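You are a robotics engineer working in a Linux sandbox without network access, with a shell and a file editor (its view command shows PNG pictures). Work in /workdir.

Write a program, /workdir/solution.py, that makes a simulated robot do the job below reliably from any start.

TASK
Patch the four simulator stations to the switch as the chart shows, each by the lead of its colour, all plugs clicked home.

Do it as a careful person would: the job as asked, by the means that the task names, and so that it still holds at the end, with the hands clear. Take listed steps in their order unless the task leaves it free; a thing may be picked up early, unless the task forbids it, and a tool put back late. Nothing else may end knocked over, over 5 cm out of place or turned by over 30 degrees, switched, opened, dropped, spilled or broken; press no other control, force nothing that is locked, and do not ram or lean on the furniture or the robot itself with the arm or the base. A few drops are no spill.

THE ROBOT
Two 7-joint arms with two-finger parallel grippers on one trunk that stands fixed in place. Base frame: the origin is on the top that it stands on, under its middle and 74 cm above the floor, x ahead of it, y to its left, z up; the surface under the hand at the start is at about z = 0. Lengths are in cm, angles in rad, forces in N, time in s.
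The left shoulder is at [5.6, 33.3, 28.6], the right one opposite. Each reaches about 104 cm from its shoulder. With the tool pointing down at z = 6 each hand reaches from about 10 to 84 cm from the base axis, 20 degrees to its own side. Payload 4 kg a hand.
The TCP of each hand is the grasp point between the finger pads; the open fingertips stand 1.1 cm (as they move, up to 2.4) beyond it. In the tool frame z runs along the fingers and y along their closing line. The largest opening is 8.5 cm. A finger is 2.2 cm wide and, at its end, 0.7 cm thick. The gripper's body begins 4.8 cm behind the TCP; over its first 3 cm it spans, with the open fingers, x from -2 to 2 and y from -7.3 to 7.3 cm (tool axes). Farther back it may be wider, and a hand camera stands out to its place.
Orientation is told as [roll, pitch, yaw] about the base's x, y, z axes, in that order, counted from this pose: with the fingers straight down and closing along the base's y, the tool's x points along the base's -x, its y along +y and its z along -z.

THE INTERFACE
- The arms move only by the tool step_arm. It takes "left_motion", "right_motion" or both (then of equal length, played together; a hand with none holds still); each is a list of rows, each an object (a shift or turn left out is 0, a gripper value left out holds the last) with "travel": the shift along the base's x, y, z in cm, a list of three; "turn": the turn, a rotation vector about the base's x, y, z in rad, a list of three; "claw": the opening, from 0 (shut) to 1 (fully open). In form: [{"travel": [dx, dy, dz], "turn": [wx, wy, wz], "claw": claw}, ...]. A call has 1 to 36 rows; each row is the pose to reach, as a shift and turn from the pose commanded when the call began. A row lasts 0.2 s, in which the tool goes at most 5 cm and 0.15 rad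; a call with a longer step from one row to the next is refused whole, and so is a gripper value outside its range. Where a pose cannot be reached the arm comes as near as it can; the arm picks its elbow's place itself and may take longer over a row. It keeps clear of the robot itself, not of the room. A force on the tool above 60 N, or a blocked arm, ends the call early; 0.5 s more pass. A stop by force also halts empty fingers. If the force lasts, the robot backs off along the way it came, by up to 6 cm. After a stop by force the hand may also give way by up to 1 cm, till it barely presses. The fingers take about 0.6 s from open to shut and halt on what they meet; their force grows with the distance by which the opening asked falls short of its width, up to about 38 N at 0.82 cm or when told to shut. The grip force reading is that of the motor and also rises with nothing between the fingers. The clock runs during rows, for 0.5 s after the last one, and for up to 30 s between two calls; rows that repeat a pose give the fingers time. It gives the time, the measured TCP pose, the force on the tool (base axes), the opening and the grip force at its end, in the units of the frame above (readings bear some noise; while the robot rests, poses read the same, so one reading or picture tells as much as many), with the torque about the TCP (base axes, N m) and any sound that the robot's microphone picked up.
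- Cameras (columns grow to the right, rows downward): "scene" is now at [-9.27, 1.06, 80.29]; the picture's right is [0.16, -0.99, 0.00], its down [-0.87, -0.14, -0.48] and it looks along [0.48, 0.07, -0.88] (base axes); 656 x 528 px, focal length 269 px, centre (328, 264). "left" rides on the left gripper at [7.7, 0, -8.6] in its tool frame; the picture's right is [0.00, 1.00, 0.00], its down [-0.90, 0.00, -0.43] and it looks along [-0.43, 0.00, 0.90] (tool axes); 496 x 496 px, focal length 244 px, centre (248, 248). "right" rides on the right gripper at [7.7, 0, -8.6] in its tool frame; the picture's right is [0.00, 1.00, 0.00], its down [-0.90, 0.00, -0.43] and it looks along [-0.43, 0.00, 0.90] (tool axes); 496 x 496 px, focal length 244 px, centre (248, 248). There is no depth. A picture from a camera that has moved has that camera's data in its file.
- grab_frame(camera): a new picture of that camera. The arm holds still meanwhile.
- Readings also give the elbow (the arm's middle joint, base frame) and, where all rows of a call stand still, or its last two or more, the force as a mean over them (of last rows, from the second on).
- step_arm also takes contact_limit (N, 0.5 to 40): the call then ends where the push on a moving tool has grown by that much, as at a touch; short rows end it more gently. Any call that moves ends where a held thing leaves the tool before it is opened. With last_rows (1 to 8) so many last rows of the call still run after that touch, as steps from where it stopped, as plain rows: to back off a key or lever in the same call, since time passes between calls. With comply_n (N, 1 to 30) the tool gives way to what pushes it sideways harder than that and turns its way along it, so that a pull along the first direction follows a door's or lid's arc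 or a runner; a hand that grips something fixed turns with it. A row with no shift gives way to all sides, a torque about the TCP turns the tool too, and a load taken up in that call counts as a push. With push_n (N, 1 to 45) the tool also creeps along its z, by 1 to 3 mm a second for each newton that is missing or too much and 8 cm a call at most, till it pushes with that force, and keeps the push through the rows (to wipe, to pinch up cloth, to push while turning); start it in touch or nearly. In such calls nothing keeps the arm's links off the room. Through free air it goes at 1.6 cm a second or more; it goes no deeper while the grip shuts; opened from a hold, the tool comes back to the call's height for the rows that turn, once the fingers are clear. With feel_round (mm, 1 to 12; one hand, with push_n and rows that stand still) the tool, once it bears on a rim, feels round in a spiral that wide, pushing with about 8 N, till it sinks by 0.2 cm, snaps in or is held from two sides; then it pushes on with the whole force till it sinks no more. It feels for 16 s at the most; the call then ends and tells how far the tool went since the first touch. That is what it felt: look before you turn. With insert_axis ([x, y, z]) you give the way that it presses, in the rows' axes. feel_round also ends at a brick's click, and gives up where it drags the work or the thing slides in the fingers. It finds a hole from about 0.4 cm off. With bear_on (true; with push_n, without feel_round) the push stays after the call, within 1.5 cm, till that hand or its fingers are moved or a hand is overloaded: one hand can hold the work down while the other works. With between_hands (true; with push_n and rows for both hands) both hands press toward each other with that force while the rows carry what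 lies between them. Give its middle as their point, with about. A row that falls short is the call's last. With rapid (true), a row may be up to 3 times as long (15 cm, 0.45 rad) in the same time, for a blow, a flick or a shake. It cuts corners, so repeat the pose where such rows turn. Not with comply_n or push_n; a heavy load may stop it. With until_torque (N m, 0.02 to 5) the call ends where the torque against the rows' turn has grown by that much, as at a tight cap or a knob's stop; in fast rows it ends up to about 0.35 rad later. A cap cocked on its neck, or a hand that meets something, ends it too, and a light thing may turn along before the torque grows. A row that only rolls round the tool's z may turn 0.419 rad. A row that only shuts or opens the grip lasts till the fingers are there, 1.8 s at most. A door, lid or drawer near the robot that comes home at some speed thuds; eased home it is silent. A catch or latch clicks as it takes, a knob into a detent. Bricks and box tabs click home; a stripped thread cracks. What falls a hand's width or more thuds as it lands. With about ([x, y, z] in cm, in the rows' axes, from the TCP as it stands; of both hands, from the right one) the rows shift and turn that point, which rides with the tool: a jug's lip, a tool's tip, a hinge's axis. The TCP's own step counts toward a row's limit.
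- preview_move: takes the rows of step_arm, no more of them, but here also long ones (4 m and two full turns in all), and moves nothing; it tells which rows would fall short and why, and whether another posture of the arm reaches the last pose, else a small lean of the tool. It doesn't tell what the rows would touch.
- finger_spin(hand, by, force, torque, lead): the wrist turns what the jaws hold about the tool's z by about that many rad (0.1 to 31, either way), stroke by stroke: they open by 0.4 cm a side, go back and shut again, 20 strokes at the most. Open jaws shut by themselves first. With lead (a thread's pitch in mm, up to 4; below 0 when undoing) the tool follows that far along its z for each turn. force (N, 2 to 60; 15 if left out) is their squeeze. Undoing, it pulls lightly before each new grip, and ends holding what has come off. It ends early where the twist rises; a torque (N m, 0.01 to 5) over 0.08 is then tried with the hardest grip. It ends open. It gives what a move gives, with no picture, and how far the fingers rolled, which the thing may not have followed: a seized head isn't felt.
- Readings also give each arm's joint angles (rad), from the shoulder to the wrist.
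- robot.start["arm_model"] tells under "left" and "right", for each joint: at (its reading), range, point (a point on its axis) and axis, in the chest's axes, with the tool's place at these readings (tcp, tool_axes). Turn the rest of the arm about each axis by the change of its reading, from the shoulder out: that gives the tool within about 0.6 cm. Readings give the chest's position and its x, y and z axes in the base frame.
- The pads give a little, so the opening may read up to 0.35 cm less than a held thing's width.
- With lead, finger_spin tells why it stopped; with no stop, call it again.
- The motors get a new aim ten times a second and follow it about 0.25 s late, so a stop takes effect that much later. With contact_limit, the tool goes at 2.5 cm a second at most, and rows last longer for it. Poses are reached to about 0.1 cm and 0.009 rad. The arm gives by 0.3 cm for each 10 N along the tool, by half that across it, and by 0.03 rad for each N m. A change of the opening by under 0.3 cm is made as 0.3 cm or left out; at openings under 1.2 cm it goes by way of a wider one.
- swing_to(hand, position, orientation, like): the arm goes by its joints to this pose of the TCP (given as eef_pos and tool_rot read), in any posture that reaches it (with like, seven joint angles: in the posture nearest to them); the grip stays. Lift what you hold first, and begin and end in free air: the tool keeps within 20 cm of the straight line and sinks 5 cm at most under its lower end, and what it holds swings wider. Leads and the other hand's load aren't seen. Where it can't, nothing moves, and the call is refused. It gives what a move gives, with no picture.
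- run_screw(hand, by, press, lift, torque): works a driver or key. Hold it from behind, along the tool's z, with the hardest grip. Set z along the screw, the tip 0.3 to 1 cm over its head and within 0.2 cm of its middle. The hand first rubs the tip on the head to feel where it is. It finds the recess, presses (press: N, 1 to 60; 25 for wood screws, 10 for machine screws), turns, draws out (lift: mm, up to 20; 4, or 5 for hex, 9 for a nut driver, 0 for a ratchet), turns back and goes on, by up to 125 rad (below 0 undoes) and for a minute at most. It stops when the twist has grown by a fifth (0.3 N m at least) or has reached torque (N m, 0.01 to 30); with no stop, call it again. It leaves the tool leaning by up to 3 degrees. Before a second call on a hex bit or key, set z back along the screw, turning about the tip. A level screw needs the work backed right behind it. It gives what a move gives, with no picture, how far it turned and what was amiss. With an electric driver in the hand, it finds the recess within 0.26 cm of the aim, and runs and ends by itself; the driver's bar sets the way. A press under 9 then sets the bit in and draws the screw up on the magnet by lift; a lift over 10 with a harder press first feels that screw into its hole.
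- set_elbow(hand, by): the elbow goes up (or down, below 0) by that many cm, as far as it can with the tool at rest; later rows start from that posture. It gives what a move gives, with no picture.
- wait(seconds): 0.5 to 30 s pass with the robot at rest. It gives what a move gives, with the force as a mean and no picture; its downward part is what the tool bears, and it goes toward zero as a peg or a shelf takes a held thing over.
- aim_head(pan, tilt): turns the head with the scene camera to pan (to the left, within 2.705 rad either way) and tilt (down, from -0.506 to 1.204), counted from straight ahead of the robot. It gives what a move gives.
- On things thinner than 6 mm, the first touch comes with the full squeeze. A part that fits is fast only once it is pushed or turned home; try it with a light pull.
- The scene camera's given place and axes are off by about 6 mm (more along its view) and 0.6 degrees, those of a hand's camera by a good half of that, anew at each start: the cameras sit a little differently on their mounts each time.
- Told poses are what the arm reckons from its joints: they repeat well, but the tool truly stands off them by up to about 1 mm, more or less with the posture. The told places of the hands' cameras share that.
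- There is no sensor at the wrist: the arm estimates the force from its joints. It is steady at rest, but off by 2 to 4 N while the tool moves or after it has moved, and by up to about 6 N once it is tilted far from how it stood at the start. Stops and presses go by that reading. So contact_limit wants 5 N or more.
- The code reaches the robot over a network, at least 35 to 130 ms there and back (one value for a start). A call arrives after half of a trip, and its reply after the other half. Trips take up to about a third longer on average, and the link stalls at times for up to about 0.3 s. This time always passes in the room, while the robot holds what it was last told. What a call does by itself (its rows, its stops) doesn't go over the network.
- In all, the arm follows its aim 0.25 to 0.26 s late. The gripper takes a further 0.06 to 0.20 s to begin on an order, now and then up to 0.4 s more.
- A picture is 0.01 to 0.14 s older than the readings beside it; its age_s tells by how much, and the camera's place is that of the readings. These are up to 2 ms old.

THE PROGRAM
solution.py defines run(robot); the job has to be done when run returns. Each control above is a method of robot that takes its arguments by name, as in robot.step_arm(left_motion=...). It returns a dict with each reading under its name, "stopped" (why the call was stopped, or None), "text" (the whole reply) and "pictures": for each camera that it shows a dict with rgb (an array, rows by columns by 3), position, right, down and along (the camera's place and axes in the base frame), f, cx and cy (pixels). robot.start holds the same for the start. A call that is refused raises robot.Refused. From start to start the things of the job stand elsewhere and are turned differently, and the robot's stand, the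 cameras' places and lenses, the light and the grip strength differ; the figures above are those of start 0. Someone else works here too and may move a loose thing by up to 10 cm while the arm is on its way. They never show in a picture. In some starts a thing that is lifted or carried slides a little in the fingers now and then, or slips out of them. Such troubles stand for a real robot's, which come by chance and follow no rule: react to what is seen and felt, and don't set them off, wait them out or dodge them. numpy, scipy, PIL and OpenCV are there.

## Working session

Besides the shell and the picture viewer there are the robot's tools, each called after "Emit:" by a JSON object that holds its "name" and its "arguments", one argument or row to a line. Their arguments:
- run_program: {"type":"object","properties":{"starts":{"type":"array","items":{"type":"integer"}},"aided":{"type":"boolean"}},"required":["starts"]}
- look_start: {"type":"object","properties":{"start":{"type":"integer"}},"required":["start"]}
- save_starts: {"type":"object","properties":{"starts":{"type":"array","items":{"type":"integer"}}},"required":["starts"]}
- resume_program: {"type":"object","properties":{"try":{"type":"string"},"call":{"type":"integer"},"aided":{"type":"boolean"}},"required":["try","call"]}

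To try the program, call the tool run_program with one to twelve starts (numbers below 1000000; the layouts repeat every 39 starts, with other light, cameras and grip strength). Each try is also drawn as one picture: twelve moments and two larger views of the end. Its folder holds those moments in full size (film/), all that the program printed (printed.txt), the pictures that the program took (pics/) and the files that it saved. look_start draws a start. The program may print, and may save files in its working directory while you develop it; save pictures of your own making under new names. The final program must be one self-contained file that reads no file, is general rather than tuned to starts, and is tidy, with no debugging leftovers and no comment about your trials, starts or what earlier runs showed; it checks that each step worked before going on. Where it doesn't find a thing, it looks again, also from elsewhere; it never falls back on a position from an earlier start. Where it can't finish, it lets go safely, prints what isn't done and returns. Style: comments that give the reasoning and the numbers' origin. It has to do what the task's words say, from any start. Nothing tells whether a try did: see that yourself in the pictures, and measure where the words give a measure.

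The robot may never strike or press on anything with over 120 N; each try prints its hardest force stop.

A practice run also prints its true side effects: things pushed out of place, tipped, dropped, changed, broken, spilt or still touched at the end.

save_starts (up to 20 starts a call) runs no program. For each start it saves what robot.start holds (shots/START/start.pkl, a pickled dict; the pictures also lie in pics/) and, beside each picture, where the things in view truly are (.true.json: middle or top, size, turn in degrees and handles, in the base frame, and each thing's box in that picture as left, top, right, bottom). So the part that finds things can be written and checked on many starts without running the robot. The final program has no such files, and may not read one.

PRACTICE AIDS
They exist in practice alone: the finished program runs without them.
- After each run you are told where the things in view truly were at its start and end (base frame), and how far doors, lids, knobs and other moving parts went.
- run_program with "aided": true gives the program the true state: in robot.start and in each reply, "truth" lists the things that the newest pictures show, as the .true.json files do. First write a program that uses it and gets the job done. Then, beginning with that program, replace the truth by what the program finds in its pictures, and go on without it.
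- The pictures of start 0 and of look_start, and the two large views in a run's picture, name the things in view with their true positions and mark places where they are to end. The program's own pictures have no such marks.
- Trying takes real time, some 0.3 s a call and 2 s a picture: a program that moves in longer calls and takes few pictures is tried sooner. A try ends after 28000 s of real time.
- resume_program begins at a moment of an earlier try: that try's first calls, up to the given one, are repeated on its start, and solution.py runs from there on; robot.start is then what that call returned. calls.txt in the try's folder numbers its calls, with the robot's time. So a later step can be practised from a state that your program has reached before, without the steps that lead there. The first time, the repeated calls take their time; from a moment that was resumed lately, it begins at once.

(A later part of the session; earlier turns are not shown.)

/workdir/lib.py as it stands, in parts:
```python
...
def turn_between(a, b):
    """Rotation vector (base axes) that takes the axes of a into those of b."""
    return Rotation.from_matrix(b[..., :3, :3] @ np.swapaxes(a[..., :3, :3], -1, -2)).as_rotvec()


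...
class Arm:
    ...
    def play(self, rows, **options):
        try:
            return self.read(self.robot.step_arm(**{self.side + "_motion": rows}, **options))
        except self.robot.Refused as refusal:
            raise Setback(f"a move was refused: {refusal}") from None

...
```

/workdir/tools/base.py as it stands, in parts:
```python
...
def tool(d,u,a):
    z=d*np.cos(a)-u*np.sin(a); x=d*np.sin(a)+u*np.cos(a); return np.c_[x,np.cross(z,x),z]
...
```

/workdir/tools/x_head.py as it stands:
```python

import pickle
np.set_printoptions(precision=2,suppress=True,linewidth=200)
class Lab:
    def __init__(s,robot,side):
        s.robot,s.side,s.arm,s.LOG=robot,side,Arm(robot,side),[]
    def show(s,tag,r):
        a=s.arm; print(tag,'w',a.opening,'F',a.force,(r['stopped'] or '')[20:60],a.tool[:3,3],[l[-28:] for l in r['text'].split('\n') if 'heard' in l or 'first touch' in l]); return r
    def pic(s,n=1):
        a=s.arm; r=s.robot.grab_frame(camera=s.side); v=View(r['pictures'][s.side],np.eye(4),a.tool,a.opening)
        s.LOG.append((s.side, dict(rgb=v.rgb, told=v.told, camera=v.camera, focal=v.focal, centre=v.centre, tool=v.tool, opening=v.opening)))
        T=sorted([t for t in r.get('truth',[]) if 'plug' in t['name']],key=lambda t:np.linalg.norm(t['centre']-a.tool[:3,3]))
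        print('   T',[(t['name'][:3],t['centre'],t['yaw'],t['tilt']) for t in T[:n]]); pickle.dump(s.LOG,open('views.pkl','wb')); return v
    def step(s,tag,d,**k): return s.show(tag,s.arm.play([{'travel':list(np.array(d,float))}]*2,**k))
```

```bash
cd /workdir; cat src/b_plan.py src/c_route.py
```

```text
# ---------------------------------------------------------------- arms and room

def _mirrored(balls):
    return [(x, side * y, z, r) for x, y, z, r in balls for side in (1, -1)]


# Balls (x, y, z, radius; tool frame) that cover the hand at GRIP_OPENING,
# measured in side views.  The first FINGER_BALLS may come close to things.
HAND_BALLS = np.array(
    _mirrored([(0.7, 1.6, 1.95, 0.45), (-0.7, 1.6, 1.95, 0.45), (0, 1.55, 0.4, 0.95)])
    + _mirrored([(0, 3.3, -2.7, 0.9), (0, 4.3, -4.7, 0.9), (0, 5.3, -6.8, 1.2), (0, 1.8, -4.5, 2.1),
                 (6.3, 2.6, -15.6, 2.2)])
    + [(0, 0, -8, 3.2), (0, 0, -12, 4.1), (0, 0, -17, 4.0), (0, 0, -22, 4.0), (0, 0, -26.5, 4.5),
       (8.2, 0, -10, 2.0), (-3.8, 0, -10, 2.0)])
FINGER_BALLS = 6
LINK_RADII = np.array([5.2, 4.6, 4.6, 4.8, 6.5, 5.2, 5.2, 5.2])    # wrist to upper arm
BALL_RADII = np.r_[HAND_BALLS[:, 3], LINK_RADII]
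HAND_AND_WRIST = len(HAND_BALLS) + 1
# Fingers may touch; the hand's pose is known well, the links' only to 0.6 cm.
BALL_MARGINS = np.r_[[-0.25] * FINGER_BALLS, [0.2] * (len(HAND_BALLS) - FINGER_BALLS), [1.0] * len(LINK_RADII)]
COARSE_BALLS = np.r_[4, 5, 10, 11, 14:len(BALL_RADII)]
JOINT_MARGIN = 0.1              # nearer to a joint's end the arm leaves its predicted way


class Linkage:
    """Kinematics of one arm, for many postures at once."""

    def __init__(self, model, chest):
        self.rest = np.array(model["at"])
        self.low, self.high = np.array(model["range"]).T
        self.points = np.array(model["point"]) + chest
        self.axes = unit(np.array(model["axis"]))
        self.tool = pose(np.array(model["tcp"]) + chest,
                         Rotation.from_matrix(np.array(model["tool_axes"]).T).as_matrix())
        self.skews = np.cross(np.eye(3), self.axes[:, None])
        self.seeds = np.random.default_rng(0).uniform([-2.2, 0.1, -2, 0.6, -3, -2, -3], [2.2, 1.5, 2, 2.4, 3, 2, 3], (70, 7))
        self.column = np.array([[*self.points[0, :2], z, r] for z, r in
                                ((3, 5.0), (9, 5.0), (15, 5.0), (21, 5.2), (self.points[1, 2], 6.8))])

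    def forward(self, q):
        """Tool poses, joint points and joint axes."""
        axes, shift = np.tile(np.eye(3), (len(q), 1, 1)), np.zeros((len(q), 3))
        points, directions = [], []
        for i, skew in enumerate(self.skews):
            point = axes @ self.points[i] + shift
            points.append(point)
            directions.append(axes @ self.axes[i])
            angle = (q[:, i] - self.rest[i])[:, None, None]
            axes = axes @ (np.eye(3) + np.sin(angle) * skew + (1 - np.cos(angle)) * (skew @ skew))
            shift = point - axes @ self.points[i]
        return pose(shift, axes) @ self.tool, np.stack(points, 1), np.stack(directions, 1)

    def step(self, q, goal, damping=1e-5):
        """The least joint motion toward the goal, which is how the arm follows rows."""
        tool, points, axes = self.forward(q)
        error = np.c_[(goal[..., :3, 3] - tool[:, :3, 3]) / 50, turn_between(tool, goal)]
        jac = np.concatenate([np.cross(axes, tool[:, None, :3, 3] - points) / 50, axes], 2)
        gram = np.swapaxes(jac, 1, 2) @ jac + damping * np.eye(6)
        return (jac @ np.linalg.solve(gram, error[..., None]))[..., 0], np.linalg.norm(error, axis=1)

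    def solve(self, goals, seeds):
        """Postures for the goals, searched from the seeds, and which of them were found."""
        q = seeds.copy()
        for _ in range(30):
            change, error = self.step(q, goals, 2e-3)
            q += change / np.maximum(1, np.abs(change).max(1, keepdims=True) / 0.5)
            q[:, ::2] = (q[:, ::2] + np.pi) % (2 * np.pi) - np.pi
            q[:, 1::2] = np.clip(q[:, 1::2], self.low[1::2], self.high[1::2])
        return q, (error < 2e-3) & (q[:, 1] > -0.3)     # the mirrored shoulder adds only long swings

    def joint_slack(self, q):
        return np.minimum(q - self.low, self.high - q).min(1) - JOINT_MARGIN

    def balls(self, q):
        """Middles of the balls that cover the moving part of the arm (see BALL_RADII)."""
        tool, points, _ = self.forward(q)
        hand = HAND_BALLS[:, :3] @ np.swapaxes(tool[:, :3, :3], 1, 2) + tool[:, None, :3, 3]
        shoulder, elbow, wrist = points[:, 1], points[:, 3], points[:, 5]
        links = [wrist + s * (elbow - wrist) for s in (0, 0.25, 0.5, 0.75, 1)]
        links += [elbow + s * (shoulder - elbow) for s in (0.2, 0.4, 0.6)]
        return np.concatenate([hand, np.stack(links, 1)], 1)


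def _gap_to_balls(points, balls):
    squares = ((points ** 2).sum(-1)[..., None] - 2 * points @ balls[:, :3].T
               + (balls[:, :3] ** 2).sum(-1))
    return (np.sqrt(np.maximum(squares, 0)) - balls[:, 3]).min(-1)


def _gap_to_box(points, low, high):
    excess = np.maximum(np.array(low) - points, points - np.array(high))
    return np.linalg.norm(np.maximum(excess, 0), axis=-1) + np.minimum(excess.max(-1), 0)


def gap_to_boxes(rail, points):
    local = (points - rail[:3, 3]) @ rail[:3, :3]
    return _gap_to_box(local, (-BOX_FRONT, RAIL_RIGHT, -9), (BOX_BACK, RAIL_LEFT, BOX_TOP))


class Room:
    """What an arm has to keep clear of: bench, boxes, chart, wall, mast and the other arm."""

    # Foot, bracket and pole of the head's mast, from hand camera pictures.
    MAST = np.array([(0, 0, 2, 5.2), (2.8, 0, 8, 3.2)]
                    + [(-1.5 - 0.15 * h, 0, 10 + h, 3.2) for h in range(0, 70, 5)])

    def __init__(self, rail, chart, filled_ports, linkage, other_linkage, other_joints):
        self.rail, self.chart, self.linkage = rail, chart, linkage
        other = np.c_[other_linkage.balls(other_joints[None])[0], BALL_RADII + 1.0][COARSE_BALLS]
        self.robot = np.vstack([self.MAST, other_linkage.column, other])
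        self.plugs = np.array([(0, PORT_OFFSETS[i], BOX_TOP + h, r) for i in filled_ports
                               for h, r in ((0.8, 0.7), (1.7, 0.7), (2.8, 0.45))])

    def gaps(self, points, aloft=False):
        """Distance to the nearest thing; aloft, loose and plugged cords count as well."""
        local = (points - self.rail[:3, 3]) @ self.rail[:3, :3]
        y, z = local[..., 1], local[..., 2]
        chart = np.maximum((points - self.chart[:3, 3]) @ self.chart[:3, 2], z - CHART_HEIGHT - 1.5)
        # Other people's things, up to 13 cm tall, begin a hand's length beside the rail.
        clutter = np.maximum((z + y - RAIL_RIGHT + 13) * 0.7, z - 13)
        wall = self.rail[0, 3] + WALL_BEHIND - points[..., 0]
        gaps = [z - 6 * aloft, chart - 2 * aloft, wall, clutter, gap_to_boxes(self.rail, points) - 3 * aloft,
                _gap_to_balls(points, self.robot)]
        if len(self.plugs):
            gaps.append(_gap_to_balls(local, self.plugs))
            if aloft:
                gaps.append(_gap_to_box(local, (-8, RAIL_RIGHT, 0), (20, RAIL_LEFT, 22)))
        return np.min(gaps, 0)

    def hand_fits(self, tools):
        points = HAND_BALLS[:, :3] @ np.swapaxes(tools[..., :3, :3], -1, -2) + tools[..., None, :3, 3]
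        return (self.gaps(points) > (BALL_RADII + BALL_MARGINS)[:len(HAND_BALLS)]).all(-1)

    def wrist_fits(self, points):
        return self.gaps(points) > LINK_RADII[0] + 1

    def slack(self, q, aloft=False):
        """Spare room of postures in cm, below 0 if too tight; 0.1 rad of a joint counts as 1 cm."""
        points = self.linkage.balls(q)
        gaps = self.gaps(points, aloft) - BALL_RADII - BALL_MARGINS
        own = _gap_to_balls(points[:, :HAND_AND_WRIST], self.linkage.column) - BALL_RADII[:HAND_AND_WRIST] - 1
        # The hand works close to things by design: where it fits, its room doesn't rank postures.
        hand = gaps[:, :len(HAND_BALLS)].min(1)
        return np.min([np.where(hand < 0, hand, np.inf), gaps[:, len(HAND_BALLS):].min(1), own.min(1),
                       10 * self.linkage.joint_slack(q)], 0)

    def trace(self, q, waypoints, least=np.inf, grace=0.0):
        """Follow straight ways through the waypoints; gives the end postures and the least slack (plus grace)."""
        q = q.copy()
        least = least + np.zeros(len(q))
        last = self.linkage.forward(q)[0]
        for waypoint in waypoints:
            waypoint = np.broadcast_to(waypoint, last.shape)
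            alive = np.flatnonzero(least > 0)
            count = steps_between(last[alive], waypoint[alive], 3.5, 0.2) if len(alive) else 0
            for k in range(1, count + 1):
                goal = blend(last[alive], waypoint[alive], k / count)
                change, _ = self.linkage.step(q[alive], goal)
                touch_up, _ = self.linkage.step(q[alive] + change, goal)
                q[alive] += change + touch_up
                # A joint that has to race means a way too near to a singular posture.
                calm = 10 * (0.6 - np.abs(change).max(1) - 3 * np.abs(touch_up).max(1))
                least[alive] = np.min([least[alive], self.slack(q[alive]) + grace, calm], 0)
                alive = alive[least[alive] > 0]
                if not len(alive):
                    break
            last = waypoint
        return q, least

    def postures(self, goal, near):
        """The distinct postures that reach a pose with room to spare."""
        q, found = self.linkage.solve(goal, np.vstack([near, self.linkage.seeds]))
        kept = []
        for posture in q[found & (self.slack(q) > 0)]:
            if all(np.abs(posture - other).max() > 0.25 for other in kept):
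                kept.append(posture)
        return np.array(kept).reshape(-1, 7)

    def swing_is_clear(self, a, b):
        """For pairs of postures: is the straight way of the joints free?"""
        a, b = np.broadcast_arrays(np.atleast_2d(a), np.atleast_2d(b))
        count = int(np.abs(b - a).max() / 0.1) + 2
        way = (a[:, None] + np.linspace(0, 1, count)[:, None] * (b - a)[:, None]).reshape(-1, 7)
        clear = self.linkage.balls(way)[:, :HAND_AND_WRIST, 0].min(1) > -15    # only the front has been seen
        for aloft in (False, True):
            slack = self.slack(way, aloft).reshape(len(a), count)
            clear &= (slack >= np.minimum(slack[:, [0, -1]].min(1, keepdims=True), 0) - 0.05).ravel()
        return clear.reshape(len(a), count).all(1)

    def swings(self, a, b):
        """Postures to swing through from a to b, or None; detours are tried shortest first."""
        if self.swing_is_clear(a, b)[0]:
            return [b]
        rng = np.random.default_rng(0)
        vias = a + rng.uniform(0, 1, (900, 7)) * (b - a) + rng.normal(size=(900, 7)) * rng.uniform(0.1, 1, (900, 1))
        vias = vias[self.slack(vias, aloft=True) > 0]
        tips = self.linkage.forward(np.vstack([a, b, vias]))[0][:, :3, 3]
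        detours = np.linalg.norm(tips[2:, None] - tips[:2], axis=2).sum(1)
        vias = vias[np.argsort(swing_length(a, vias) + swing_length(vias, b) + 0.03 * detours)]
        for batch in np.array_split(vias, len(vias) // 25 + 1):
            if len(batch):
                batch = batch[self.swing_is_clear(a, batch)]
            if len(batch):
                batch = batch[self.swing_is_clear(batch, b)]
            if len(batch):
                return [batch[0], b]
        return None


def swing_length(a, b):
    """The slowest joint sets a swing's time; the shoulder's joints count more, as they sweep more room."""
    change = np.abs(b - a)
    return change.max(-1) + 0.3 * change[..., :4].sum(-1)

# ---------------------------------------------------------------- routes of a plug

SEATED_HEIGHT = BOX_TOP + BOOT_HALF[0]                  # of the boot's middle
CARRY_HEIGHT = SEATED_HEIGHT + NOSE_LENGTH + 0.35       # the nose just clears the boxes
# Leans of the fingers from the plug's axis (see grip_pose), the best first.  A flatter hand meets
# the bench when it takes the plug; a steeper one meets it, or the boxes, when it plugs in.
PLUGGING_LEANS = np.radians([54, 46, 62, 38, -54, 70, -62, 30, -48, 24])
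CARRYING_LEANS = np.radians([80, 62, 100, -80, 48, 118, 34])

# A route: the posture over the plug, the plug's frame and the lean of the grip, the frame's pose at
# the goal, the kind of way there (see carry), and for a port its number and the level run before it.
Route = namedtuple("Route", "cost posture frame lean goal way port run_in")


def _heading_and_tilt(tools):
    axes = tools[..., :3, :3] @ TOOL_DOWN
    quaternion = Rotation.from_matrix(axes).as_quat()
    heading = 2 * np.arctan2(quaternion[..., 2:3], quaternion[..., 3:])
    return heading, Rotation.from_matrix(turn(-heading * Z) @ axes).as_rotvec()


def swivel_between(a, b, near=0.0):
    """The hand's turn about the vertical from a to b; of the possible ones, that nearest to the one given."""
    change = (_heading_and_tilt(b)[0] - _heading_and_tilt(a)[0])[..., 0]
    return near + (change - near + np.pi) % (2 * np.pi) - np.pi


def carry(a, b, way):
    """Tool poses from a to b on a straight line.

    The way is two numbers: about how far the hand swivels, and how much its tilting
    comes before (above 0) or after its swivelling, which steers round a straight wrist.
    """
    (heading, tilt), (_, end_tilt) = _heading_and_tilt(a), _heading_and_tilt(b)
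    swivel, haste = swivel_between(a, b, way[..., 0])[..., None], way[..., 1:]
    return [pose(a[..., :3, 3] + share * (b[..., :3, 3] - a[..., :3, 3]),
                 turn((heading + (share - early) * swivel) * Z) @ turn(tilt + (share + early) * (end_tilt - tilt)) @ TOOL_DOWN)
            for share in (0.2, 0.4, 0.6, 0.8, 1.0) for early in [haste * share * (1 - share)]]


def grip_frames(plug):
    """The plug's frame for each way that the hand could come at it, the best first."""
    frames = []
    for quarter in range(4):
        axes = plug[:3, :3] @ turn(quarter * np.pi / 2 * X)
        roll = np.arctan2(axes[2, 1], axes[2, 2])
        if abs(axes[2, 0]) > 0.9:                       # standing: any face will do
            frames.append((0.0, pose(plug[:3, 3], axes)))
            continue
        # Closing fingers mostly turn the plug flat between them, so the hand need not match its roll:
        # it follows as far as it stays clear of the bench, or rolls to keep its knuckles off a box.
        for hand_roll in (np.clip(roll, -0.3, 0.3), -0.13, 0.13, -0.26, 0.26, -0.42, 0.42):
            if abs(hand_roll - roll) < 0.8:
                frames.append((0.5 * abs(hand_roll) + abs(hand_roll - roll),
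                               pose(plug[:3, 3], axes @ turn((hand_roll - roll) * X))))
    return [frame for _, frame in sorted(frames, key=lambda item: item[0])]


def off_bench(tool):
    """The same pose, raised if a corner of the open fingers would meet the bench."""
    corners = np.array([(x, y, FINGER_REACH) for x in (-FINGER_HALF_WIDTH, FINGER_HALF_WIDTH) for y in (-1.6, 1.6)])
    lowest = (corners @ tool[2, :3]).min() + tool[2, 3]
    return shifted(tool, max(0.0, 0.12 - lowest) * Z)


def grasp_pose(frame, lean):
    return off_bench(frame @ grip_pose(lean))


def followed(frame, plug):
    """A grip's frame moved onto a newer sighting of its plug, keeping the hand's roll."""
    return pose(plug[:3, 3], turn(np.cross(frame[:3, 0], plug[:3, 0])) @ frame[:3, :3])


def raised(tools, plugs):
    """The same poses with the plug at carrying height."""
    return shifted(tools, np.maximum(CARRY_HEIGHT - plugs[..., 2:3, 3], 4.0) * Z)


def is_wide_grip(frame, plug):
    """Do fingers that close along the frame's y take the plug across its wide side?"""
    return abs(frame[:3, 1] @ plug[:3, 1]) > np.sqrt(0.5)


def seat_poses(rail, port, wide_grip):
    """Poses of the gripped plug's frame in a port; the port's wide side lies along the row."""
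    tops = [-X, X] if wide_grip else [-Y, Y]
    return [rail @ plug_pose([0, PORT_OFFSETS[port], SEATED_HEIGHT], -Z, top) for top in tops]


def docking_way(seated_tool, run_in):
    """In front of the port, over it, in it, and drawn back.

    The plug comes in level from the front, under the arches of other leads;
    its nose sweeps away a cord that lies on the port.
    """
    over = shifted(seated_tool, (CARRY_HEIGHT - SEATED_HEIGHT) * Z)
    return shifted(over, -run_in * X), over, seated_tool, shifted(seated_tool, -4.5 * seated_tool[:3, 2])


def shoulder_pose(tool, seat):
    """The hand, turned as it is, with its fingertips' lowest corner on the rear of a seated boot."""
    corner = placed(tool, [-np.sign(tool[2, 0]) * FINGER_HALF_WIDTH, 0, FINGER_REACH])
    return shifted(tool, seat[:3, 3] + BOOT_HALF[0] * Z - corner)


class Chains:
    """Many trial motions at once: each has a posture, the pose it stands at, its slack, cost and choices."""

    def __init__(self, **columns):
        self.__dict__.update(columns)

    @classmethod
    def starting(cls, postures, tool, costs):
        count = len(postures)
        return cls(q=postures, first=postures, number=np.arange(count), cost=costs + np.zeros(count),
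                   tool=np.tile(tool, (count, 1, 1)), slack=np.full(count, np.inf))

    def __len__(self):
        return len(self.q)

    def where(self, index, **more):
        return Chains(**{**{name: column[index] for name, column in vars(self).items()}, **more})

    def follow(self, room, waypoints):
        """The chains that get through the waypoints."""
        q, slack = room.trace(self.q, waypoints, self.slack)
        alive = slack > 0
        return self.where(alive, q=q[alive], slack=slack[alive],
                          tool=np.broadcast_to(waypoints[-1], self.tool.shape)[alive])

    def carried(self, room, waypoints):
        """The chains that get to the first waypoint by some way, and through the rest; the best first."""
        index, ways = [], []
        for i, short in enumerate(swivel_between(self.tool, waypoints[0])):
            swivels = [short, short - np.copysign(2 * np.pi, short)][:1 + (abs(short) > 1.4)]
            ways += product(swivels, (0.0, 0.7, -0.7))
            index += [i] * (len(ways) - len(index))
        ways = np.array(ways)
        going = self.where(index, way=ways, cost=self.cost[index] + np.abs(ways) @ [0.8, 0.5])
        going = going.follow(room, carry(going.tool, waypoints[0], ways) + list(waypoints[1:]))
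        going.cost = going.cost + 1.5 * np.maximum(2.0 - going.slack, 0)
        return going.where(np.argsort(going.cost))


class RoutePlanner:
    """Finds a grip and postures in which one arm can take a plug all the way to its goal."""

    def __init__(self, room, joints):
        self.room, self.joints = room, joints

    def may_reach(self, tools):
        """A quick test: the wrist, 31 cm behind the TCP, between elbow folded and elbow stretched."""
        wrist = tools[..., :3, 3] - 31 * tools[..., :3, 2]
        far = np.linalg.norm(wrist - self.room.linkage.points[1], axis=-1)
        return (far > 25) & (far < 72.5) & self.room.hand_fits(tools) & self.room.wrist_fits(wrist)

    def lift(self, plug, lean):
        """The grip's frame and the chains that have lifted the plug with this lean; or None."""
        frames = grip_frames(plug)
        grasps = np.array([grasp_pose(frame, lean) for frame in frames]).reshape(-1, 4, 4)
        for i in np.flatnonzero((grasps[:, 2, 2] < -0.35) & self.may_reach(grasps))[:2]:
            above = raised(grasps[i], frames[i])
            q = self.room.postures(above, self.joints)
            askew = np.sort(np.abs(frames[i][:3, 1] @ plug[:3, 1:3]))[0]
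            chains = Chains.starting(q, above, 0.6 * swing_length(self.joints, q) + 12 * askew)
            chains = chains.follow(self.room, [grasps[i], above])
            if len(chains):
                return frames[i], chains
        return None

    def dock(self, chains, frame, lean, port, wide_grip):
        """{a chain's number: its best Route into the port}."""
        routes = {}
        for seat, run_in in product(seat_poses(self.room.rail, port, wide_grip), (4.0, 1.0)):
            waypoints = np.array(docking_way(seat @ grip_pose(lean), run_in))
            open_chains = chains.where(~np.isin(chains.number, list(routes)))
            if len(open_chains) and self.may_reach(waypoints).all():
                done = open_chains.carried(self.room, waypoints)
                for cost, number, first, way in zip(done.cost, done.number, done.first, done.way):
                    routes.setdefault(number, Route(cost + (run_in < 2), first, frame, lean, seat, way, port, run_in))
        return routes

    def to_port(self, plug, lean, ports, doubt):
        """The best Route with this lean into one of the ports ({port: its cost}); or None.

        The plug may lie on its other face than it seems to; a posture that
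        has no way for that case costs the doubt more.
        """
        frame, chains = self.lift(plug, lean) or (None, None)
        routes = []
        for port, cost in ports.items() if chains else ():
            wide_grip = is_wide_grip(frame, plug)
            likely = self.dock(chains, frame, lean, port, wide_grip)
            other = self.dock(chains, frame, lean, port, not wide_grip) if doubt else {}
            routes += [route._replace(cost=route.cost + cost + doubt * (number not in other))
                       for number, route in likely.items()]
            routes += [route._replace(cost=route.cost + cost + 3 * doubt) for route in other.values()]
        return min(routes, key=lambda route: route.cost, default=None)

    def onward(self, tool, frame, lean, port, wide_grip):
        """The Route into the port for a plug that is in the fingers; or None."""
        chains = Chains.starting(self.joints[None], tool, 0.0).follow(self.room, [raised(tool, frame)])
        return self.dock(chains, frame, lean, port, wide_grip).get(0)

    def to_spot(self, frame, chains, lean, spot):
        """The Route by which one of the chains lays the plug on a spot of the bench; or None."""
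        goal = grasp_pose(spot, lean)
        done = chains.carried(self.room, [raised(goal, spot), goal]) if self.may_reach(goal) else ()
        return Route(done.cost[0], done.first[0], frame, lean, spot, done.way[0], None, None) if len(done) else None
```

```bash
cd /workdir; cat src/d_arm.py src/h_bench.py
```

```text
# ---------------------------------------------------------------- driving an arm

CAMERA_IN_TOOL = np.array([7.7, 0.0, -8.6])
PARKED = np.array([-1.6, 0.45, -1.0, 1.5, 0.4, 1.4, 2.3])   # elbow out, hand high beside the rail
SNAG_FORCE = 15                 # well over the force reading's drift, and harmless to a cord


class View:
    """A picture and the pose of its camera; a hand's picture also knows the hand's pose and opening."""

    def __init__(self, picture, mount=np.eye(4), tool=None, opening=None):
        axes = np.c_[picture["right"], picture["down"], picture["along"]]
        self.rgb = np.ascontiguousarray(picture["rgb"], np.uint8)
        self.told = pose(picture["position"], Rotation.from_matrix(axes).as_matrix())
        self.camera = self.told @ mount
        self.focal = picture["f"]
        self.centre = np.array([picture["cx"], picture["cy"]]) - 0.5
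        self.tool, self.opening = tool, opening

    def project(self, points, camera=None):
        camera = self.camera if camera is None else camera
        local = (points - camera[:3, 3]) @ camera[:3, :3]
        return self.centre + self.focal * local[..., :2] / np.maximum(local[..., 2:], 0.1)

    def rays(self, pixels):
        local = (np.asarray(pixels) - self.centre) / self.focal
        return unit(local @ self.camera[:3, :2].T + self.camera[:3, 2])

    def at_height(self, pixels, z):
        rays = self.rays(pixels)
        return self.camera[:3, 3] + rays * (z - self.camera[2, 3]) / np.minimum(rays[..., 2:], -1e-3)

    def scale_at(self, point):
        """Pixels to the cm."""
        return self.focal / max((point - self.camera[:3, 3]) @ self.camera[:3, 2], 0.1)

    def sample(self, points, image=None):
        """The picture's values at a grid of points; 0 outside it."""
        pixels = np.clip(self.project(points), -9, 2000).astype(np.float32)
        return cv2.remap(self.rgb if image is None else image, pixels[..., 0], pixels[..., 1], cv2.INTER_LINEAR)

    @cached_property
    def colours(self):
        return colour_strengths(self.rgb)

    @cached_property
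    def unhidden(self):
        """1 where the camera's own hand can't be in the way."""
        mask = np.ones(self.rgb.shape[:2], np.uint8)
        if self.tool is not None:
            gap = self.opening / 2
            tip = FINGER_REACH - 1.3 * (self.opening / FULL_OPENING) ** 2
            # Finger, its joint, the links and the palm, as boxes (low and high corner) in the tool's frame.
            boxes = [((-1.2, gap, -2.5), (1.2, gap + 1.2, tip + 0.1)),
                     ((-1.4, gap + 0.1, -4.0), (1.5, gap + 3.2, tip - 4.1)),
                     ((-2.0, 0.6, -8.0), (2.0, 7.3, tip - 6.0))]
            for low, high in boxes + [((-2.2, -2.0, -8.0), (2.2, 2.0, -5.5))]:
                for side in (1, -1):
                    corners = np.array(list(product(*zip(low, high)))) * [1, side, 1]
                    pixels = self.project(placed(self.tool, corners))
                    cv2.fillConvexPoly(mask, cv2.convexHull(np.clip(pixels, -3000, 3000).astype(np.int32)), 0)
        return mask


class Arm:
    """One arm: its latest readings and its moves."""

    def __init__(self, robot, side):
        self.robot, self.side = robot, side
        self.linkage = Linkage(robot.start["arm_model"][side], np.array(robot.start["chest position"]))
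        self.mount = np.eye(4)      # the camera's true pose in the frame of its told one
        self.rail = None            # the rail as this arm has measured it
        self.parked = False
        self.trail = []             # the poses that its rows have passed
        self.heard = ""             # the sounds during its moves
        self.read(robot.start)

    def read(self, reply):
        axes = Rotation.from_euler("xyz", reply[self.side + "_tool_rot"]).as_matrix() @ TOOL_DOWN
        self.tool = pose(reply[self.side + "_eef_pos"], axes)
        self.joints = np.array(reply[self.side + "_joint angles"])
        self.opening = reply[self.side + "_gripper_width"]
        self.force = np.array(reply[self.side + "_force"])
        self.heard += "".join(line for line in reply["text"].splitlines() if line.startswith("heard"))
        return reply

    def play(self, rows, **options):
        try:
            return self.read(self.robot.step_arm(**{self.side + "_motion": rows}, **options))
        except self.robot.Refused as refusal:
            raise Setback(f"a move was refused: {refusal}") from None

    def rows_through(self, waypoints, pace):
        """Poses for successive rows, gathering and losing speed gently.

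        A row goes up to 3.2 cm and 0.12 rad.  No joint turns by over 0.17 rad in one:
        at about 0.21 it lags, and the elbow leaves the way that was checked.
        """
        way, lengths, q = [self.tool], [], self.joints[None]
        for start, end in zip([self.tool, *waypoints], waypoints):
            count = steps_between(start, end, 3.2, 0.12)
            for k in range(1, count + 1):
                last, goal = way[-1], blend(start, end, k / count)
                change = self.linkage.step(q, goal, 1e-3)[0] - self.linkage.step(q, last, 1e-3)[0]
                q = q + self.linkage.step(q, goal, 1e-3)[0]
                way.append(goal)
                lengths.append(max(np.linalg.norm(goal[:3, 3] - last[:3, 3]) / 3.2, np.abs(change).max() / 0.17,
                                   np.linalg.norm(turn_between(last, goal)) / 0.12, 1e-6))
        marks = np.r_[0, np.cumsum(lengths)]
        count = int(np.ceil(marks[-1] / pace)) + (2 if marks[-1] > 0.3 * pace else 0)
        speeds = np.minimum(np.minimum(np.arange(count) + 1, count - np.arange(count)), 3)
        poses = []
        for done in np.cumsum(speeds) / speeds.sum() * marks[-1]:
            leg = min(np.searchsorted(marks, done) - 1, len(lengths) - 1)
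            poses.append(blend(way[leg], way[leg + 1], (done - marks[leg]) / lengths[leg]))
        return np.array(poses)

    def rows_to(self, poses):
        return [{"travel": list(p[:3, 3] - self.tool[:3, 3]), "turn": list(turn_between(self.tool, p))} for p in poses]

    def can_follow(self, waypoints):
        """The robot's own verdict on a way."""
        try:
            return "fall short" not in self.robot.preview_move(**{self.side + "_motion": self.rows_to(waypoints)})["text"]
        except self.robot.Refused:
            return False

    def move(self, waypoints, pace=1.0, **options):
        """Straight ways through the waypoints.  Raises Touch where a contact_limit ends the move."""
        self.parked = False
        poses, opening = self.rows_through(waypoints, pace), self.opening
        while len(poses):
            part = poses[:24]                           # under half a turn a call
            stopped = self.play(self.rows_to(part), **options)["stopped"]
            misses = (np.linalg.norm(part[:, :3, 3] - self.tool[:3, 3], axis=1)
                      + 10 * np.linalg.norm(turn_between(part, self.tool), axis=1))
            done = misses.argmin() + 1 if stopped else len(part)
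            self.trail += list(poses[:done])
            poses = poses[done:]
            if stopped and "left the tool" in stopped and self.opening > opening - 0.1:
                continue                                # the fingers still hold: it was a cord that they had brushed
            if stopped:
                raise (Touch if "as was asked" in stopped else Setback)(f"the {self.side} arm was {stopped}")
            if not self.is_at(part[-1], 0.8, 0.08):
                raise Setback(f"the {self.side} arm fell short of its way")

    def feels_something(self, waypoints, force, pace=1.0):
        """Move till the end, or till the force has grown by so much; tells which."""
        try:
            self.move(waypoints, pace, contact_limit=force)
        except Touch:
            return True
        return False

    def is_at(self, goal, distance, angle):
        return (np.linalg.norm(goal[:3, 3] - self.tool[:3, 3]) < distance
                and np.linalg.norm(turn_between(self.tool, goal)) < angle)

    def set_opening(self, opening):
        self.play([{"claw": opening / FULL_OPENING}])

    def swing(self, postures, goal=None):
        """By the joints through the postures, in pieces short enough to stay on the way that was checked."""
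        self.parked = False
        start = self.joints
        for i, posture in enumerate(postures):
            count = int(np.abs(posture - start)[:6].max() / 1.0) + 1
            for k in range(1, count + 1):
                like = start + (posture - start) * k / count
                last = goal is not None and i == len(postures) - 1 and k == count
                target = goal if last else self.linkage.forward(like[None])[0][0]
                angles = Rotation.from_matrix(target[:3, :3] @ TOOL_DOWN).as_euler("xyz")
                try:
                    reply = self.read(self.robot.swing_to(hand=self.side, position=list(target[:3, 3]),
                                                          orientation=list(angles), like=list(like)))
                except self.robot.Refused as refusal:
                    raise Setback(f"a swing was refused: {refusal}") from None
                if reply["stopped"]:
                    raise Setback(f"the {self.side} arm was stopped: {reply['stopped']}")
            start = posture

    def picture(self):
        return View(self.robot.grab_frame(camera=self.side)["pictures"][self.side], self.mount, self.tool, self.opening)


def viewing_pose(target, distance, heading, tilt=(0.0, 0.0)):
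    """A tool pose whose camera has the target 14 degrees off the fingers' line, where they never hide it."""
    axes = turn(np.r_[tilt, 0.0]) @ turn(heading * Z) @ TOOL_DOWN
    return pose(target - axes @ (CAMERA_IN_TOOL + distance * np.array([-0.24, 0.0, 0.97])), axes)

# ---------------------------------------------------------------- the job

class Bench:
    """What is known of the bench, and the moves through free air."""

    def __init__(self, robot):
        self.robot = robot
        self.arms = [Arm(robot, "right"), Arm(robot, "left")]
        self.rail = None
        self.chart = None
        self.filled = {}            # port: colour of the lead that has clicked into it

    def other(self, arm):
        return self.arms[arm is self.arms[0]]

    def room(self, arm, other_joints=None):
        other = self.other(arm)
        chart = chart_face(self.rail, 6.5, 0.0) if self.chart is None else self.chart       # cautious until measured
        return Room(self.rail if arm.rail is None else arm.rail, chart, self.filled, arm.linkage,
                    other.linkage, other.joints if other_joints is None else other_joints)

    def travel(self, arm, posture, goal=None):
        """Swing to a posture; from a tight place, the hand first edges out in a straight line."""
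        for _ in range(3):
            way = self.room(arm).swings(arm.joints, posture)
            if way is not None:
                arm.swing(way, goal)
                return
            self.back_away(arm, [far * unit(way) for far in (7, 3)
                                 for way in (Z, Z - X, Z + Y, Z - Y, -arm.tool[:3, 2], -X, Y, -Y)])
        raise Setback(f"no free way for the {arm.side} arm")

    def park(self, arm):
        """Out of the other arm's way, with the wrist left as it is if that is shorter."""
        if not arm.parked:
            flipped = PARKED * [1, 1, 1, 1, 1, -1, 1] - [0, 0, 0, 0, np.pi, 0, 0]
            options = np.array([PARKED, flipped, flipped + [0, 0, 0, 0, 5.6, 0, 0]])
            options[:, 6] = np.clip(arm.joints[6], -2.6, 2.6)
            self.travel(arm, options[np.argmin(swing_length(arm.joints, options))])
            arm.parked = True

    def best_reach(self, arm, goals, costs):
        """Of the poses, the one best reached high above everything: (cost, posture, pose), or None."""
        room = self.room(arm, PARKED)
        seeds = np.array([arm.joints, [0.3, 0.6, -0.3, 1.6, 0.2, 1.3, 2.0], [0.3, 0.6, -0.3, 1.6, 0.2, 1.3, -1.0]])
        goals, costs = np.repeat(goals, len(seeds), 0), np.repeat(costs, len(seeds))
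        q, found = arm.linkage.solve(goals, np.resize(seeds, (len(goals), 7)))
        slack = room.slack(q, aloft=True)
        costs = np.where(found & (slack > 0), costs + swing_length(arm.joints, q) - 0.3 * np.minimum(slack, 3), np.inf)
        best = np.argmin(costs)
        return (costs[best], q[best], goals[best]) if np.isfinite(costs[best]) else None

    def aim(self, arm, target, distance, headings, tilt=(0.0, 0.0)):
        """The best viewpoint on a target; the hand may lean by 20 degrees more to get there."""
        leans = [(0, 0), (0.35, 0), (-0.35, 0), (0, 0.35), (0, -0.35)]
        goals = [viewing_pose(target, distance, heading, np.add(tilt, lean)) for heading in headings for lean in leans]
        return self.best_reach(arm, np.array(goals), np.tile([0, 1, 1, 1, 1], len(headings)))

    def view_from(self, arm, viewpoint):
        self.park(self.other(arm))
        self.travel(arm, *viewpoint[1:])
        return arm.picture()

    def find_rail(self):
        """The rail's rough place, from the head; if it isn't seen, from other angles."""
        self.rail = glimpse_rail(View(self.robot.start["pictures"]["scene"]))
        for pan in (0.2, 0.7, -0.4):
            if self.rail is None:
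                self.robot.aim_head(pan=pan, tilt=1.0)
                self.rail = glimpse_rail(View(self.robot.grab_frame(camera="scene")["pictures"]["scene"]))
        if self.rail is None:
            raise Setback("the switch was not found")

    def survey(self, arm):
        """Measure the rail with this arm's camera, and that camera's mount with it; gives the views."""
        stations, middle, switch = placed(self.rail, [(0, y, BOX_TOP) for y in (-13, -5, 5)])
        for distance in (0, 3, 7):
            sights = [(middle, 25, (0, 0.2, -0.2)), (stations, 21, (0.75, 0.6)), (switch, 21, (-0.75, -0.6))]
            views = []
            for target, far, headings in sights:
                viewpoint = (self.aim(arm, target, far + distance, headings)
                             or self.aim(arm, middle, far + distance + 4, headings))
                if viewpoint:
                    views.append(self.view_from(arm, viewpoint))
            rail = align_rail(views[0], self.rail) if len(views) > 1 else None
            found = rail is not None and calibrate(views, rail)
            if found:
                arm.mount, arm.rail = found
                self.rail = arm.rail
                return views
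        raise Setback(f"the {arm.side} camera could not measure the ports")

    def study_chart(self, arm, views):
        """Where the chart stands, and {colour: its two ports}; more views are added until it is legible."""
        for y, height, far in ((-12, 15, 27), (-2, 15, 27), (-20, 13, 25), (6, 13, 25), (-8, 16, 34), (-8, 10, 24)):
            viewpoint = self.aim(arm, placed(self.rail, [9 + CHART_SLOPE * height, y, height]), far, (0, 0.2, -0.2), (0, -0.4))
            if viewpoint:
                views = views + [self.view_from(arm, viewpoint)]
                chart = locate_chart(views, arm.rail) if len(views) > 4 else None
                patches = chart is not None and read_chart(chart_rows(views, chart), port_labels(views, arm.rail))
                if patches:
                    self.chart = chart
                    return patches
        raise Setback("the chart could not be read")

    def is_open(self, points, eye):
        """Could a plug be at these points, and be seen there past the boxes?"""
        lines = points[:, None] + unit(eye - points)[:, None] * np.arange(0.5, 14, 0.7)[:, None]
        off_chart = (points - self.chart[:3, 3]) @ self.chart[:3, 2] > 1.2
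        return off_chart & (gap_to_boxes(self.rail, lines).min(1) > 0)

    def look_at(self, arm, target, distance=30):
        """Two views of a place, some 15 cm apart."""
        views = []
        for tilt in sorted([(0.24, 0.08), (-0.24, -0.12)], key=lambda tilt: tilt[0] * (arm.tool[1, 3] - target[1])):
            for far in (distance, distance + 7):
                viewpoint = self.aim(arm, target, far, (0, 0.4, -0.4, 0.8, -0.8), tilt)
                if viewpoint:
                    views.append(self.view_from(arm, viewpoint))
                    break
        return views

    def look_across(self, arm, place, across):
        """A view of a place from 30 degrees or more toward either end of a direction; a list of one, or empty."""
        tilts = [far * np.array([np.cos(angle), np.sin(angle)]) for far in (0.4, 0.65) for angle in np.arange(8) * np.pi / 4]
        goals = np.array([viewing_pose(place, far, heading, tilt)
                          for far in (23, 29) for heading in (0, 0.8, -0.8) for tilt in tilts])
        sights = goals[:, :3, :3] @ CAMERA_IN_TOOL + goals[:, :3, 3] - place
        slants = np.abs(unit(sights) @ across)
        good = (slants > 0.5) & self.is_open(np.tile(place, (len(goals), 1)), place + sights)
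        costs = 0.15 * np.linalg.norm(sights, axis=1) - 4 * slants
        viewpoint = good.any() and self.best_reach(arm, goals[good], costs[good])
        return [self.view_from(arm, viewpoint)] if viewpoint else []

    def back_away(self, arm, shifts):
        """Take the first of the straight ways that is free, or no tighter than where the arm is."""
        room = self.room(arm)
        grace = max(0.15 - room.slack(arm.joints[None])[0], 0)
        for shift in shifts:
            goal = shifted(arm.tool, shift)
            if room.trace(arm.joints[None], [goal], grace=grace)[1][0] > 0:
                arm.move([goal], contact_limit=SNAG_FORCE)
                return

    def withdraw(self, arm):
        """Out from under the leads' arches on the level, as the hand came; rising there, it would hook one."""
        front = (placed(arm.tool, HAND_BALLS[:, :3])[:, 0] + HAND_BALLS[:, 3]).max()
        depth = min(front - self.rail[0, 3] + ARCH_REACH, 15)
        if self.filled and depth > 2:
            self.back_away(arm, [share * depth * (aside - X) for share in (1, 0.7, 0.4)
                                 for aside in (0, 0.3 * Z, 0.4 * Y, -0.4 * Y)])
        rise = min(18 - arm.tool[2, 3], 8)
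        if rise > 2:
            self.back_away(arm, [rise * way for way in (Z, Z - 0.6 * X, -arm.tool[:3, 2], Z / 2)])
```

Emit:
{"name": "resume_program", "arguments": {
  "try": "018_start17",
  "call": 64,
  "aided": true
}}

```text
start 17: the program ran to its end; ended at 142 s after 15 calls; force stops 0; side effects: net lead red b is still touched; picture: runs/019_start17/film.png
truly, at the start (base frame, cm): red patch lead middle [22.7, 26.6, 0.3]; red network plug middle [20.5, 13.1, 0.7], turned 179.0 degrees; red network plug middle [24.7, 13.0, 0.7], turned 180.0 degrees; yellow patch lead middle [20.1, -12.2, 0.3]; yellow network plug middle [20.5, 1.4, 0.7], turned -7.0 degrees; yellow network plug middle [24.6, 0.7, 0.7], turned -15.0 degrees; green patch lead middle [19.8, 38.2, 0.3]; green network plug middle [12.7, 26.5, 0.7], turned 153.0 degrees; green network plug middle [16.5, 25.0, 0.7], turned 159.0 degrees; purple patch lead middle [14.0, -8.6, 0.3]; purple network plug middle [12.5, 5.2, 0.7], turned -1.0 degrees; purple network plug middle [16.5, 4.6, 0.7], turned -5.0 degrees; patch chart middle [51.6, 18.2, 13.3], turned -86.0 degrees
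truly, at the end (base frame, cm): red patch lead middle [29.4, 27.6, 5.0]; red network plug middle [31.6, 22.8, 7.3], turned 90.0 degrees; yellow patch lead middle [20.1, -12.2, 0.3]; yellow network plug middle [20.5, 1.4, 0.7], turned -7.0 degrees; yellow network plug middle [24.6, 0.7, 0.7], turned -15.0 degrees; green patch lead middle [19.8, 38.2, 0.3]; purple patch lead middle [14.0, -8.6, 0.3]; purple network plug middle [12.5, 5.2, 0.7], turned -1.0 degrees; purple network plug middle [16.5, 4.6, 0.7], turned -5.0 degrees; patch chart middle [51.6, 18.2, 13.3], turned -86.0 degrees
   T [('red', [31.5, 22.8, 8.4], 90.0, 1)]
feel w 1.39 F [-0.2 -0.8 -1. ] ght hand): it sank and bears again, or i [29.29 22.75  8.65] ['t touch: [0.04, 0.01, -0.87]']
    rot [-0.   -0.05 -0.01] shift [ 0.02  0.02 -1.19]
   T [('red', [31.6, 22.8, 7.3], 90.0, 3)]
down0.15 w 1.39 F [-0.5 -1.2  0.1]  [29.29 22.75  8.65] []
    rot [-0.   -0.05 -0.01] shift [ 0.02  0.02 -1.19]
down0.30 w 1.39 F [-1.2 -2.3  3.1]  [29.28 22.75  8.64] []
    rot [-0.   -0.05 -0.01] shift [ 0.01  0.02 -1.2 ]
down0.45 w 1.39 F [-1.5 -2.9  4.6]  [29.27 22.75  8.64] []
    rot [-0.   -0.05 -0.01] shift [ 0.    0.02 -1.2 ]
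down0.60 w 1.39 F [-2.1 -4.   7.5]  [29.26 22.75  8.62] []
    rot [-0.   -0.06 -0.01] shift [-0.01  0.02 -1.22]
down0.75 w 1.39 F [-2.4 -4.5  8.9]  [29.26 22.75  8.62] []
    rot [-0.   -0.06 -0.01] shift [-0.01  0.02 -1.22]
down0.90 w 1.39 F [-2.9 -5.6 11.7]  [29.25 22.75  8.61] []
    rot [-0.   -0.06 -0.01] shift [-0.02  0.02 -1.23]
down1.05 w 1.39 F [-3.2 -6.2 13.3]  [29.25 22.75  8.6 ] []
    rot [-0.   -0.07 -0.01] shift [-0.02  0.02 -1.24]
down1.20 w 1.39 F [-3.3 -6.7 14.9]  [29.24 22.78  8.58] []
    rot [-0.   -0.07 -0.01] shift [-0.03  0.05 -1.26]
down1.35 w 1.39 F [-3.8 -8.  17.7]  [29.23 22.78  8.57] []
    rot [ 0.   -0.07 -0.01] shift [-0.04  0.05 -1.27]
down1.50 w 1.39 F [-4.  -8.7 19.3]  [29.23 22.78  8.56] []
    rot [ 0.   -0.07 -0.01] shift [-0.04  0.05 -1.28]
down1.65 w 1.39 F [-4.5 -9.6 22.2]  [29.23 22.79  8.54] []
    rot [ 0.   -0.08 -0.01] shift [-0.04  0.06 -1.3 ]
   T [('red', [31.6, 22.8, 7.3], 90.0, 4)]
```

```bash
cd /workdir; cat > tools/x2.py <<'EOF'
def run(robot):
    L=Lab(robot,'right'); arm=L.arm; L.pic(); T0=arm.tool
    def rot(): print('    rot',turn_between(T0,arm.tool),'shift',arm.tool[:3,3]-T0[:3,3])
    L.show('feel',arm.play([{"travel": [0, 0, 0]}] * 5, push_n=10, feel_round=4, insert_axis=[0, 0, -1])); rot(); L.pic()
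    T1=arm.tool
    for k in range(1,14):
        f=arm.force
        r=L.show('down%.2f'%(.3*k),arm.play([{'travel':[0.0*f[0],0.0*f[1],-.3]}]*2)); rot()
        if 'snap' in r['text'] or arm.force[2]>45: break
    L.pic()
EOF
cat lib.py tools/x_head.py tools/x2.py > solution.py
```

```text
(no output)
```

Emit:
{"name": "resume_program", "arguments": {
  "try": "018_start17",
  "call": 64,
  "aided": true
}}

```text
start 17: the program ran to its end; ended at 139 s after 12 calls; force stops 0; side effects: net lead red b is still touched; picture: runs/020_start17/film.png
truly, at the start (base frame, cm): red patch lead middle [22.7, 26.6, 0.3]; red network plug middle [20.5, 13.1, 0.7], turned 179.0 degrees; red network plug middle [24.7, 13.0, 0.7], turned 180.0 degrees; yellow patch lead middle [20.1, -12.2, 0.3]; yellow network plug middle [20.5, 1.4, 0.7], turned -7.0 degrees; yellow network plug middle [24.6, 0.7, 0.7], turned -15.0 degrees; green patch lead middle [19.8, 38.2, 0.3]; green network plug middle [12.7, 26.5, 0.7], turned 153.0 degrees; green network plug middle [16.5, 25.0, 0.7], turned 159.0 degrees; purple patch lead middle [14.0, -8.6, 0.3]; purple network plug middle [12.5, 5.2, 0.7], turned -1.0 degrees; purple network plug middle [16.5, 4.6, 0.7], turned -5.0 degrees; patch chart middle [51.6, 18.2, 13.3], turned -86.0 degrees
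truly, at the end (base frame, cm): red patch lead middle [29.5, 27.6, 4.8]; red network plug middle [31.7, 22.8, 6.7], turned 90.0 degrees; yellow patch lead middle [20.1, -12.2, 0.3]; yellow network plug middle [20.5, 1.4, 0.7], turned -7.0 degrees; yellow network plug middle [24.6, 0.7, 0.7], turned -15.0 degrees; green patch lead middle [19.8, 38.2, 0.3]; purple patch lead middle [14.0, -8.6, 0.3]; purple network plug middle [12.5, 5.2, 0.7], turned -1.0 degrees; purple network plug middle [16.5, 4.6, 0.7], turned -5.0 degrees; patch chart middle [51.6, 18.2, 13.3], turned -86.0 degrees
   T [('red', [31.5, 22.8, 8.4], 90.0, 1)]
feel w 1.39 F [-0.6 -0.8 -0.7] ght hand): it sank and bears again, or i [29.28 22.71  8.62] [' touch: [-0.12, 0.01, -0.51]']
    rot [ 0.01 -0.05 -0.01] shift [ 0.01 -0.02 -1.22]
   T [('red', [31.6, 22.8, 7.3], 90.0, 3)]
down0.30 w 1.39 F [-1.4 -2.3  3.1]  [29.27 22.71  8.62] []
    rot [ 0.01 -0.05 -0.01] shift [ 0.   -0.02 -1.22]
down0.60 w 1.39 F [-2.3 -3.9  7.6]  [29.26 22.71  8.6 ] []
    rot [ 0.01 -0.06 -0.01] shift [-0.01 -0.02 -1.24]
down0.90 w 1.39 F [-3.  -5.5 11.9]  [29.25 22.71  8.58] []
    rot [ 0.01 -0.07 -0.01] shift [-0.02 -0.02 -1.26]
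down1.20 w 1.39 F [-3.8 -7.2 16.4]  [29.25 22.71  8.56] []
    rot [ 0.01 -0.07 -0.01] shift [-0.02 -0.02 -1.28]
down1.50 w 1.39 F [-4.2 -8.2 19.4]  [29.25 22.72  8.55] []
    rot [ 0.01 -0.07 -0.01] shift [-0.02 -0.01 -1.29]
down1.80 w 1.39 F [-4.9 -9.9 23.9]  [29.24 22.73  8.53] []
    rot [ 0.01 -0.08 -0.01] shift [-0.03  0.   -1.31]
down2.10 w 1.39 F [ -5.8 -12.1  28.4]  [29.24 22.73  8.51] []
    rot [ 0.01 -0.08 -0.01] shift [-0.03  0.   -1.33]
down2.40 w 1.39 F [-3.1 -7.1 23.7]  [29.37 22.76  7.92] ['heard: snap']
    rot [ 0.01 -0.08 -0.01] shift [ 0.1   0.03 -1.92]
   T [('red', [31.7, 22.8, 6.7], 90.0, 2)]
```

```bash
cd /workdir; sed -i 's/0.0\*f\[0\],0.0\*f\[1\]/0.02*f[0],0.02*f[1]/' tools/x2.py; cat lib.py tools/x_head.py tools/x2.py > solution.py; python tools/att.py 018 200 | grep -n -i -E "nosnap|click|short" | head -30; cat tools/att.py | head -60
```

```text
# att.py RUN [max lines]: one line per attempt
import sys,re,numpy as np
def nums(s): return [float(x) for x in re.findall(r'-?\d+\.?\d*',s)]
SHORT={'not where':'MOVED','met something':'MET','reach a port':'CLASS','squarely':'ASKEW','follow the route':'PREVIEW','did not click':'NOCLICK','no free way':'NOWAY','refused':'REFUSED','missed':'MISSED','neither':'NEITHER','no loose':'NOTFOUND','slipped':'SLIP','fell short':'short','as was asked':'touch','passed':'FORCE','blocked':'BLOCKED','left the tool':'LEFT'}
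def lines(run):
    out=[];cur=None;plugs=[];T=[]
    for l in open(f'/workdir/runs/{run}/log.txt'):
        m=re.match(r' *(\d+)\.\d #(\d+) v(\d+) +(.*)',l)
        if not m: continue
        t,n,v,b=m.groups()
        if b.startswith('survey'): row=nums(b)[:2]
        if b.startswith('look_for'):
            c=b.split()[1]; plugs=[nums(x) for x in re.findall(r"'([^']*)'",b)]; T=[nums(x) for x in re.findall(r'\(array\(\[[^)]*\)[^)]*\)',b)]
            out.append(f'{t:>4} v{v} {c[:3]}'); first=True
        elif b.startswith('way_to') and 'none' not in b[:20]:
            m=re.search(r'(left|right) plug\[([^]]*)\] port (\w+) lean (\S+) roll (\S+) cost (\S+) (.*)way',b); xy=nums(m[2]); p=min(plugs,key=lambda p:np.hypot(p[0]-xy[0],p[1]-xy[1]))
            tr=min(T,key=lambda t:np.hypot(t[0]-p[0],t[1]-p[1])) if T else None
            tt='T?' if tr is None or np.hypot(tr[0]-p[0],tr[1]-p[1])>1.5 else f'T{90-tr[4]:.0f}'
            g=nums(m[7]); goal=f'p{m[3]}'+{(-1,0):'F',(1,0):'B',(0,1):'L',(0,-1):'R'}[int(g[0]),int(g[1])] if m[3]!='None' else f'spot({g[0]-row[0]:.0f},{g[1]:.0f})'
            out[-1]+=f' ({p[0]-row[0]:.0f},{p[1]:.0f}{",z%.1f"%p[2] if p[2]>1.1 else ""}) h{np.degrees(np.arctan2(p[4],p[3])):.0f} p{np.degrees(np.arcsin(np.clip(p[5],-1,1))):.0f} r{p[6]:.0f} {tt} {m[1][0]}{m[4]}{"/"+m[5] if abs(float(m[5]))>.1 else ""} {goal}'
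        elif not out: continue
        elif b.startswith('grip w'): out[-1]+=' w'+b.split()[2]
        elif b.startswith('onward_route'):
            g=nums(b); s=f'p{int(g[0])}'+{(-1,0):'F',(1,0):'B',(0,1):'L',(0,-1):'R'}[int(g[1]),int(g[2])]
            if s not in out[-1]: out[-1]+=' >'+s
        elif 'SEAT est' in b and 'snap' not in last: out[-1]+=' est(%.1f,%.1f,%.1f)'%tuple(nums(b))
        elif 'DONE' in b: out[-1]+=' OK'
        elif 'lay_down laid' in b: out[-1]+=' laid'
        elif b.startswith('SETBACK'):
            w=b.split()[2]; k=next((v for a,v in SHORT.items() if a in b),b[:40]); k=k if k.isupper() else f'{w}-{k}'
            if w in('look_for','look_across'): k='look-'+k
            if k=='MOVED': k+=' '+b.split()[-1]
            out[-1]+=' '+k
        elif 'come out' in b: out.append('     OUT '+b.split()[2])
        if re.search(r'heard: [^\']*pop',b) and 'press_boot' not in b: out[-1]+=f' POP#{n}'
        if 'CL30' in b or ("'contact_limit': 30" in b and 'snap' in b): out[-1]+=' pressed'
        last=b
    return [re.sub(r'( look-\w+)\1+',r'\1+',o) for o in out if len(o)>14 or 'OUT' in o],row
if __name__=='__main__':
    for r in sys.argv[1].split(','):
        o,row=lines(r); print('==',r,row); print('\n'.join(o[int(sys.argv[3]) if len(sys.argv)>3 else 0:int(sys.argv[2]) if len(sys.argv)>2 else 999]))Traceback (most recent call last):
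  File "/workdir/tools/att.py", line 41, in <module>
    o,row=lines(r); print('==',r,row); print('\n'.join(o[int(sys.argv[3]) if len(sys.argv)>3 else 0:int(sys.argv[2]) if len(sys.argv)>2 else 999]))
          ~~~~~^^^
  File "/workdir/tools/att.py", line 7, in lines
    for l in open(f'/workdir/runs/{run}/log.txt'):
             ~~~~^^^^^^^^^^^^^^^^^^^^^^^^^^^^^^^^
FileNotFoundError: [Errno 2] No such file or directory: '/workdir/runs/018/log.txt'
```

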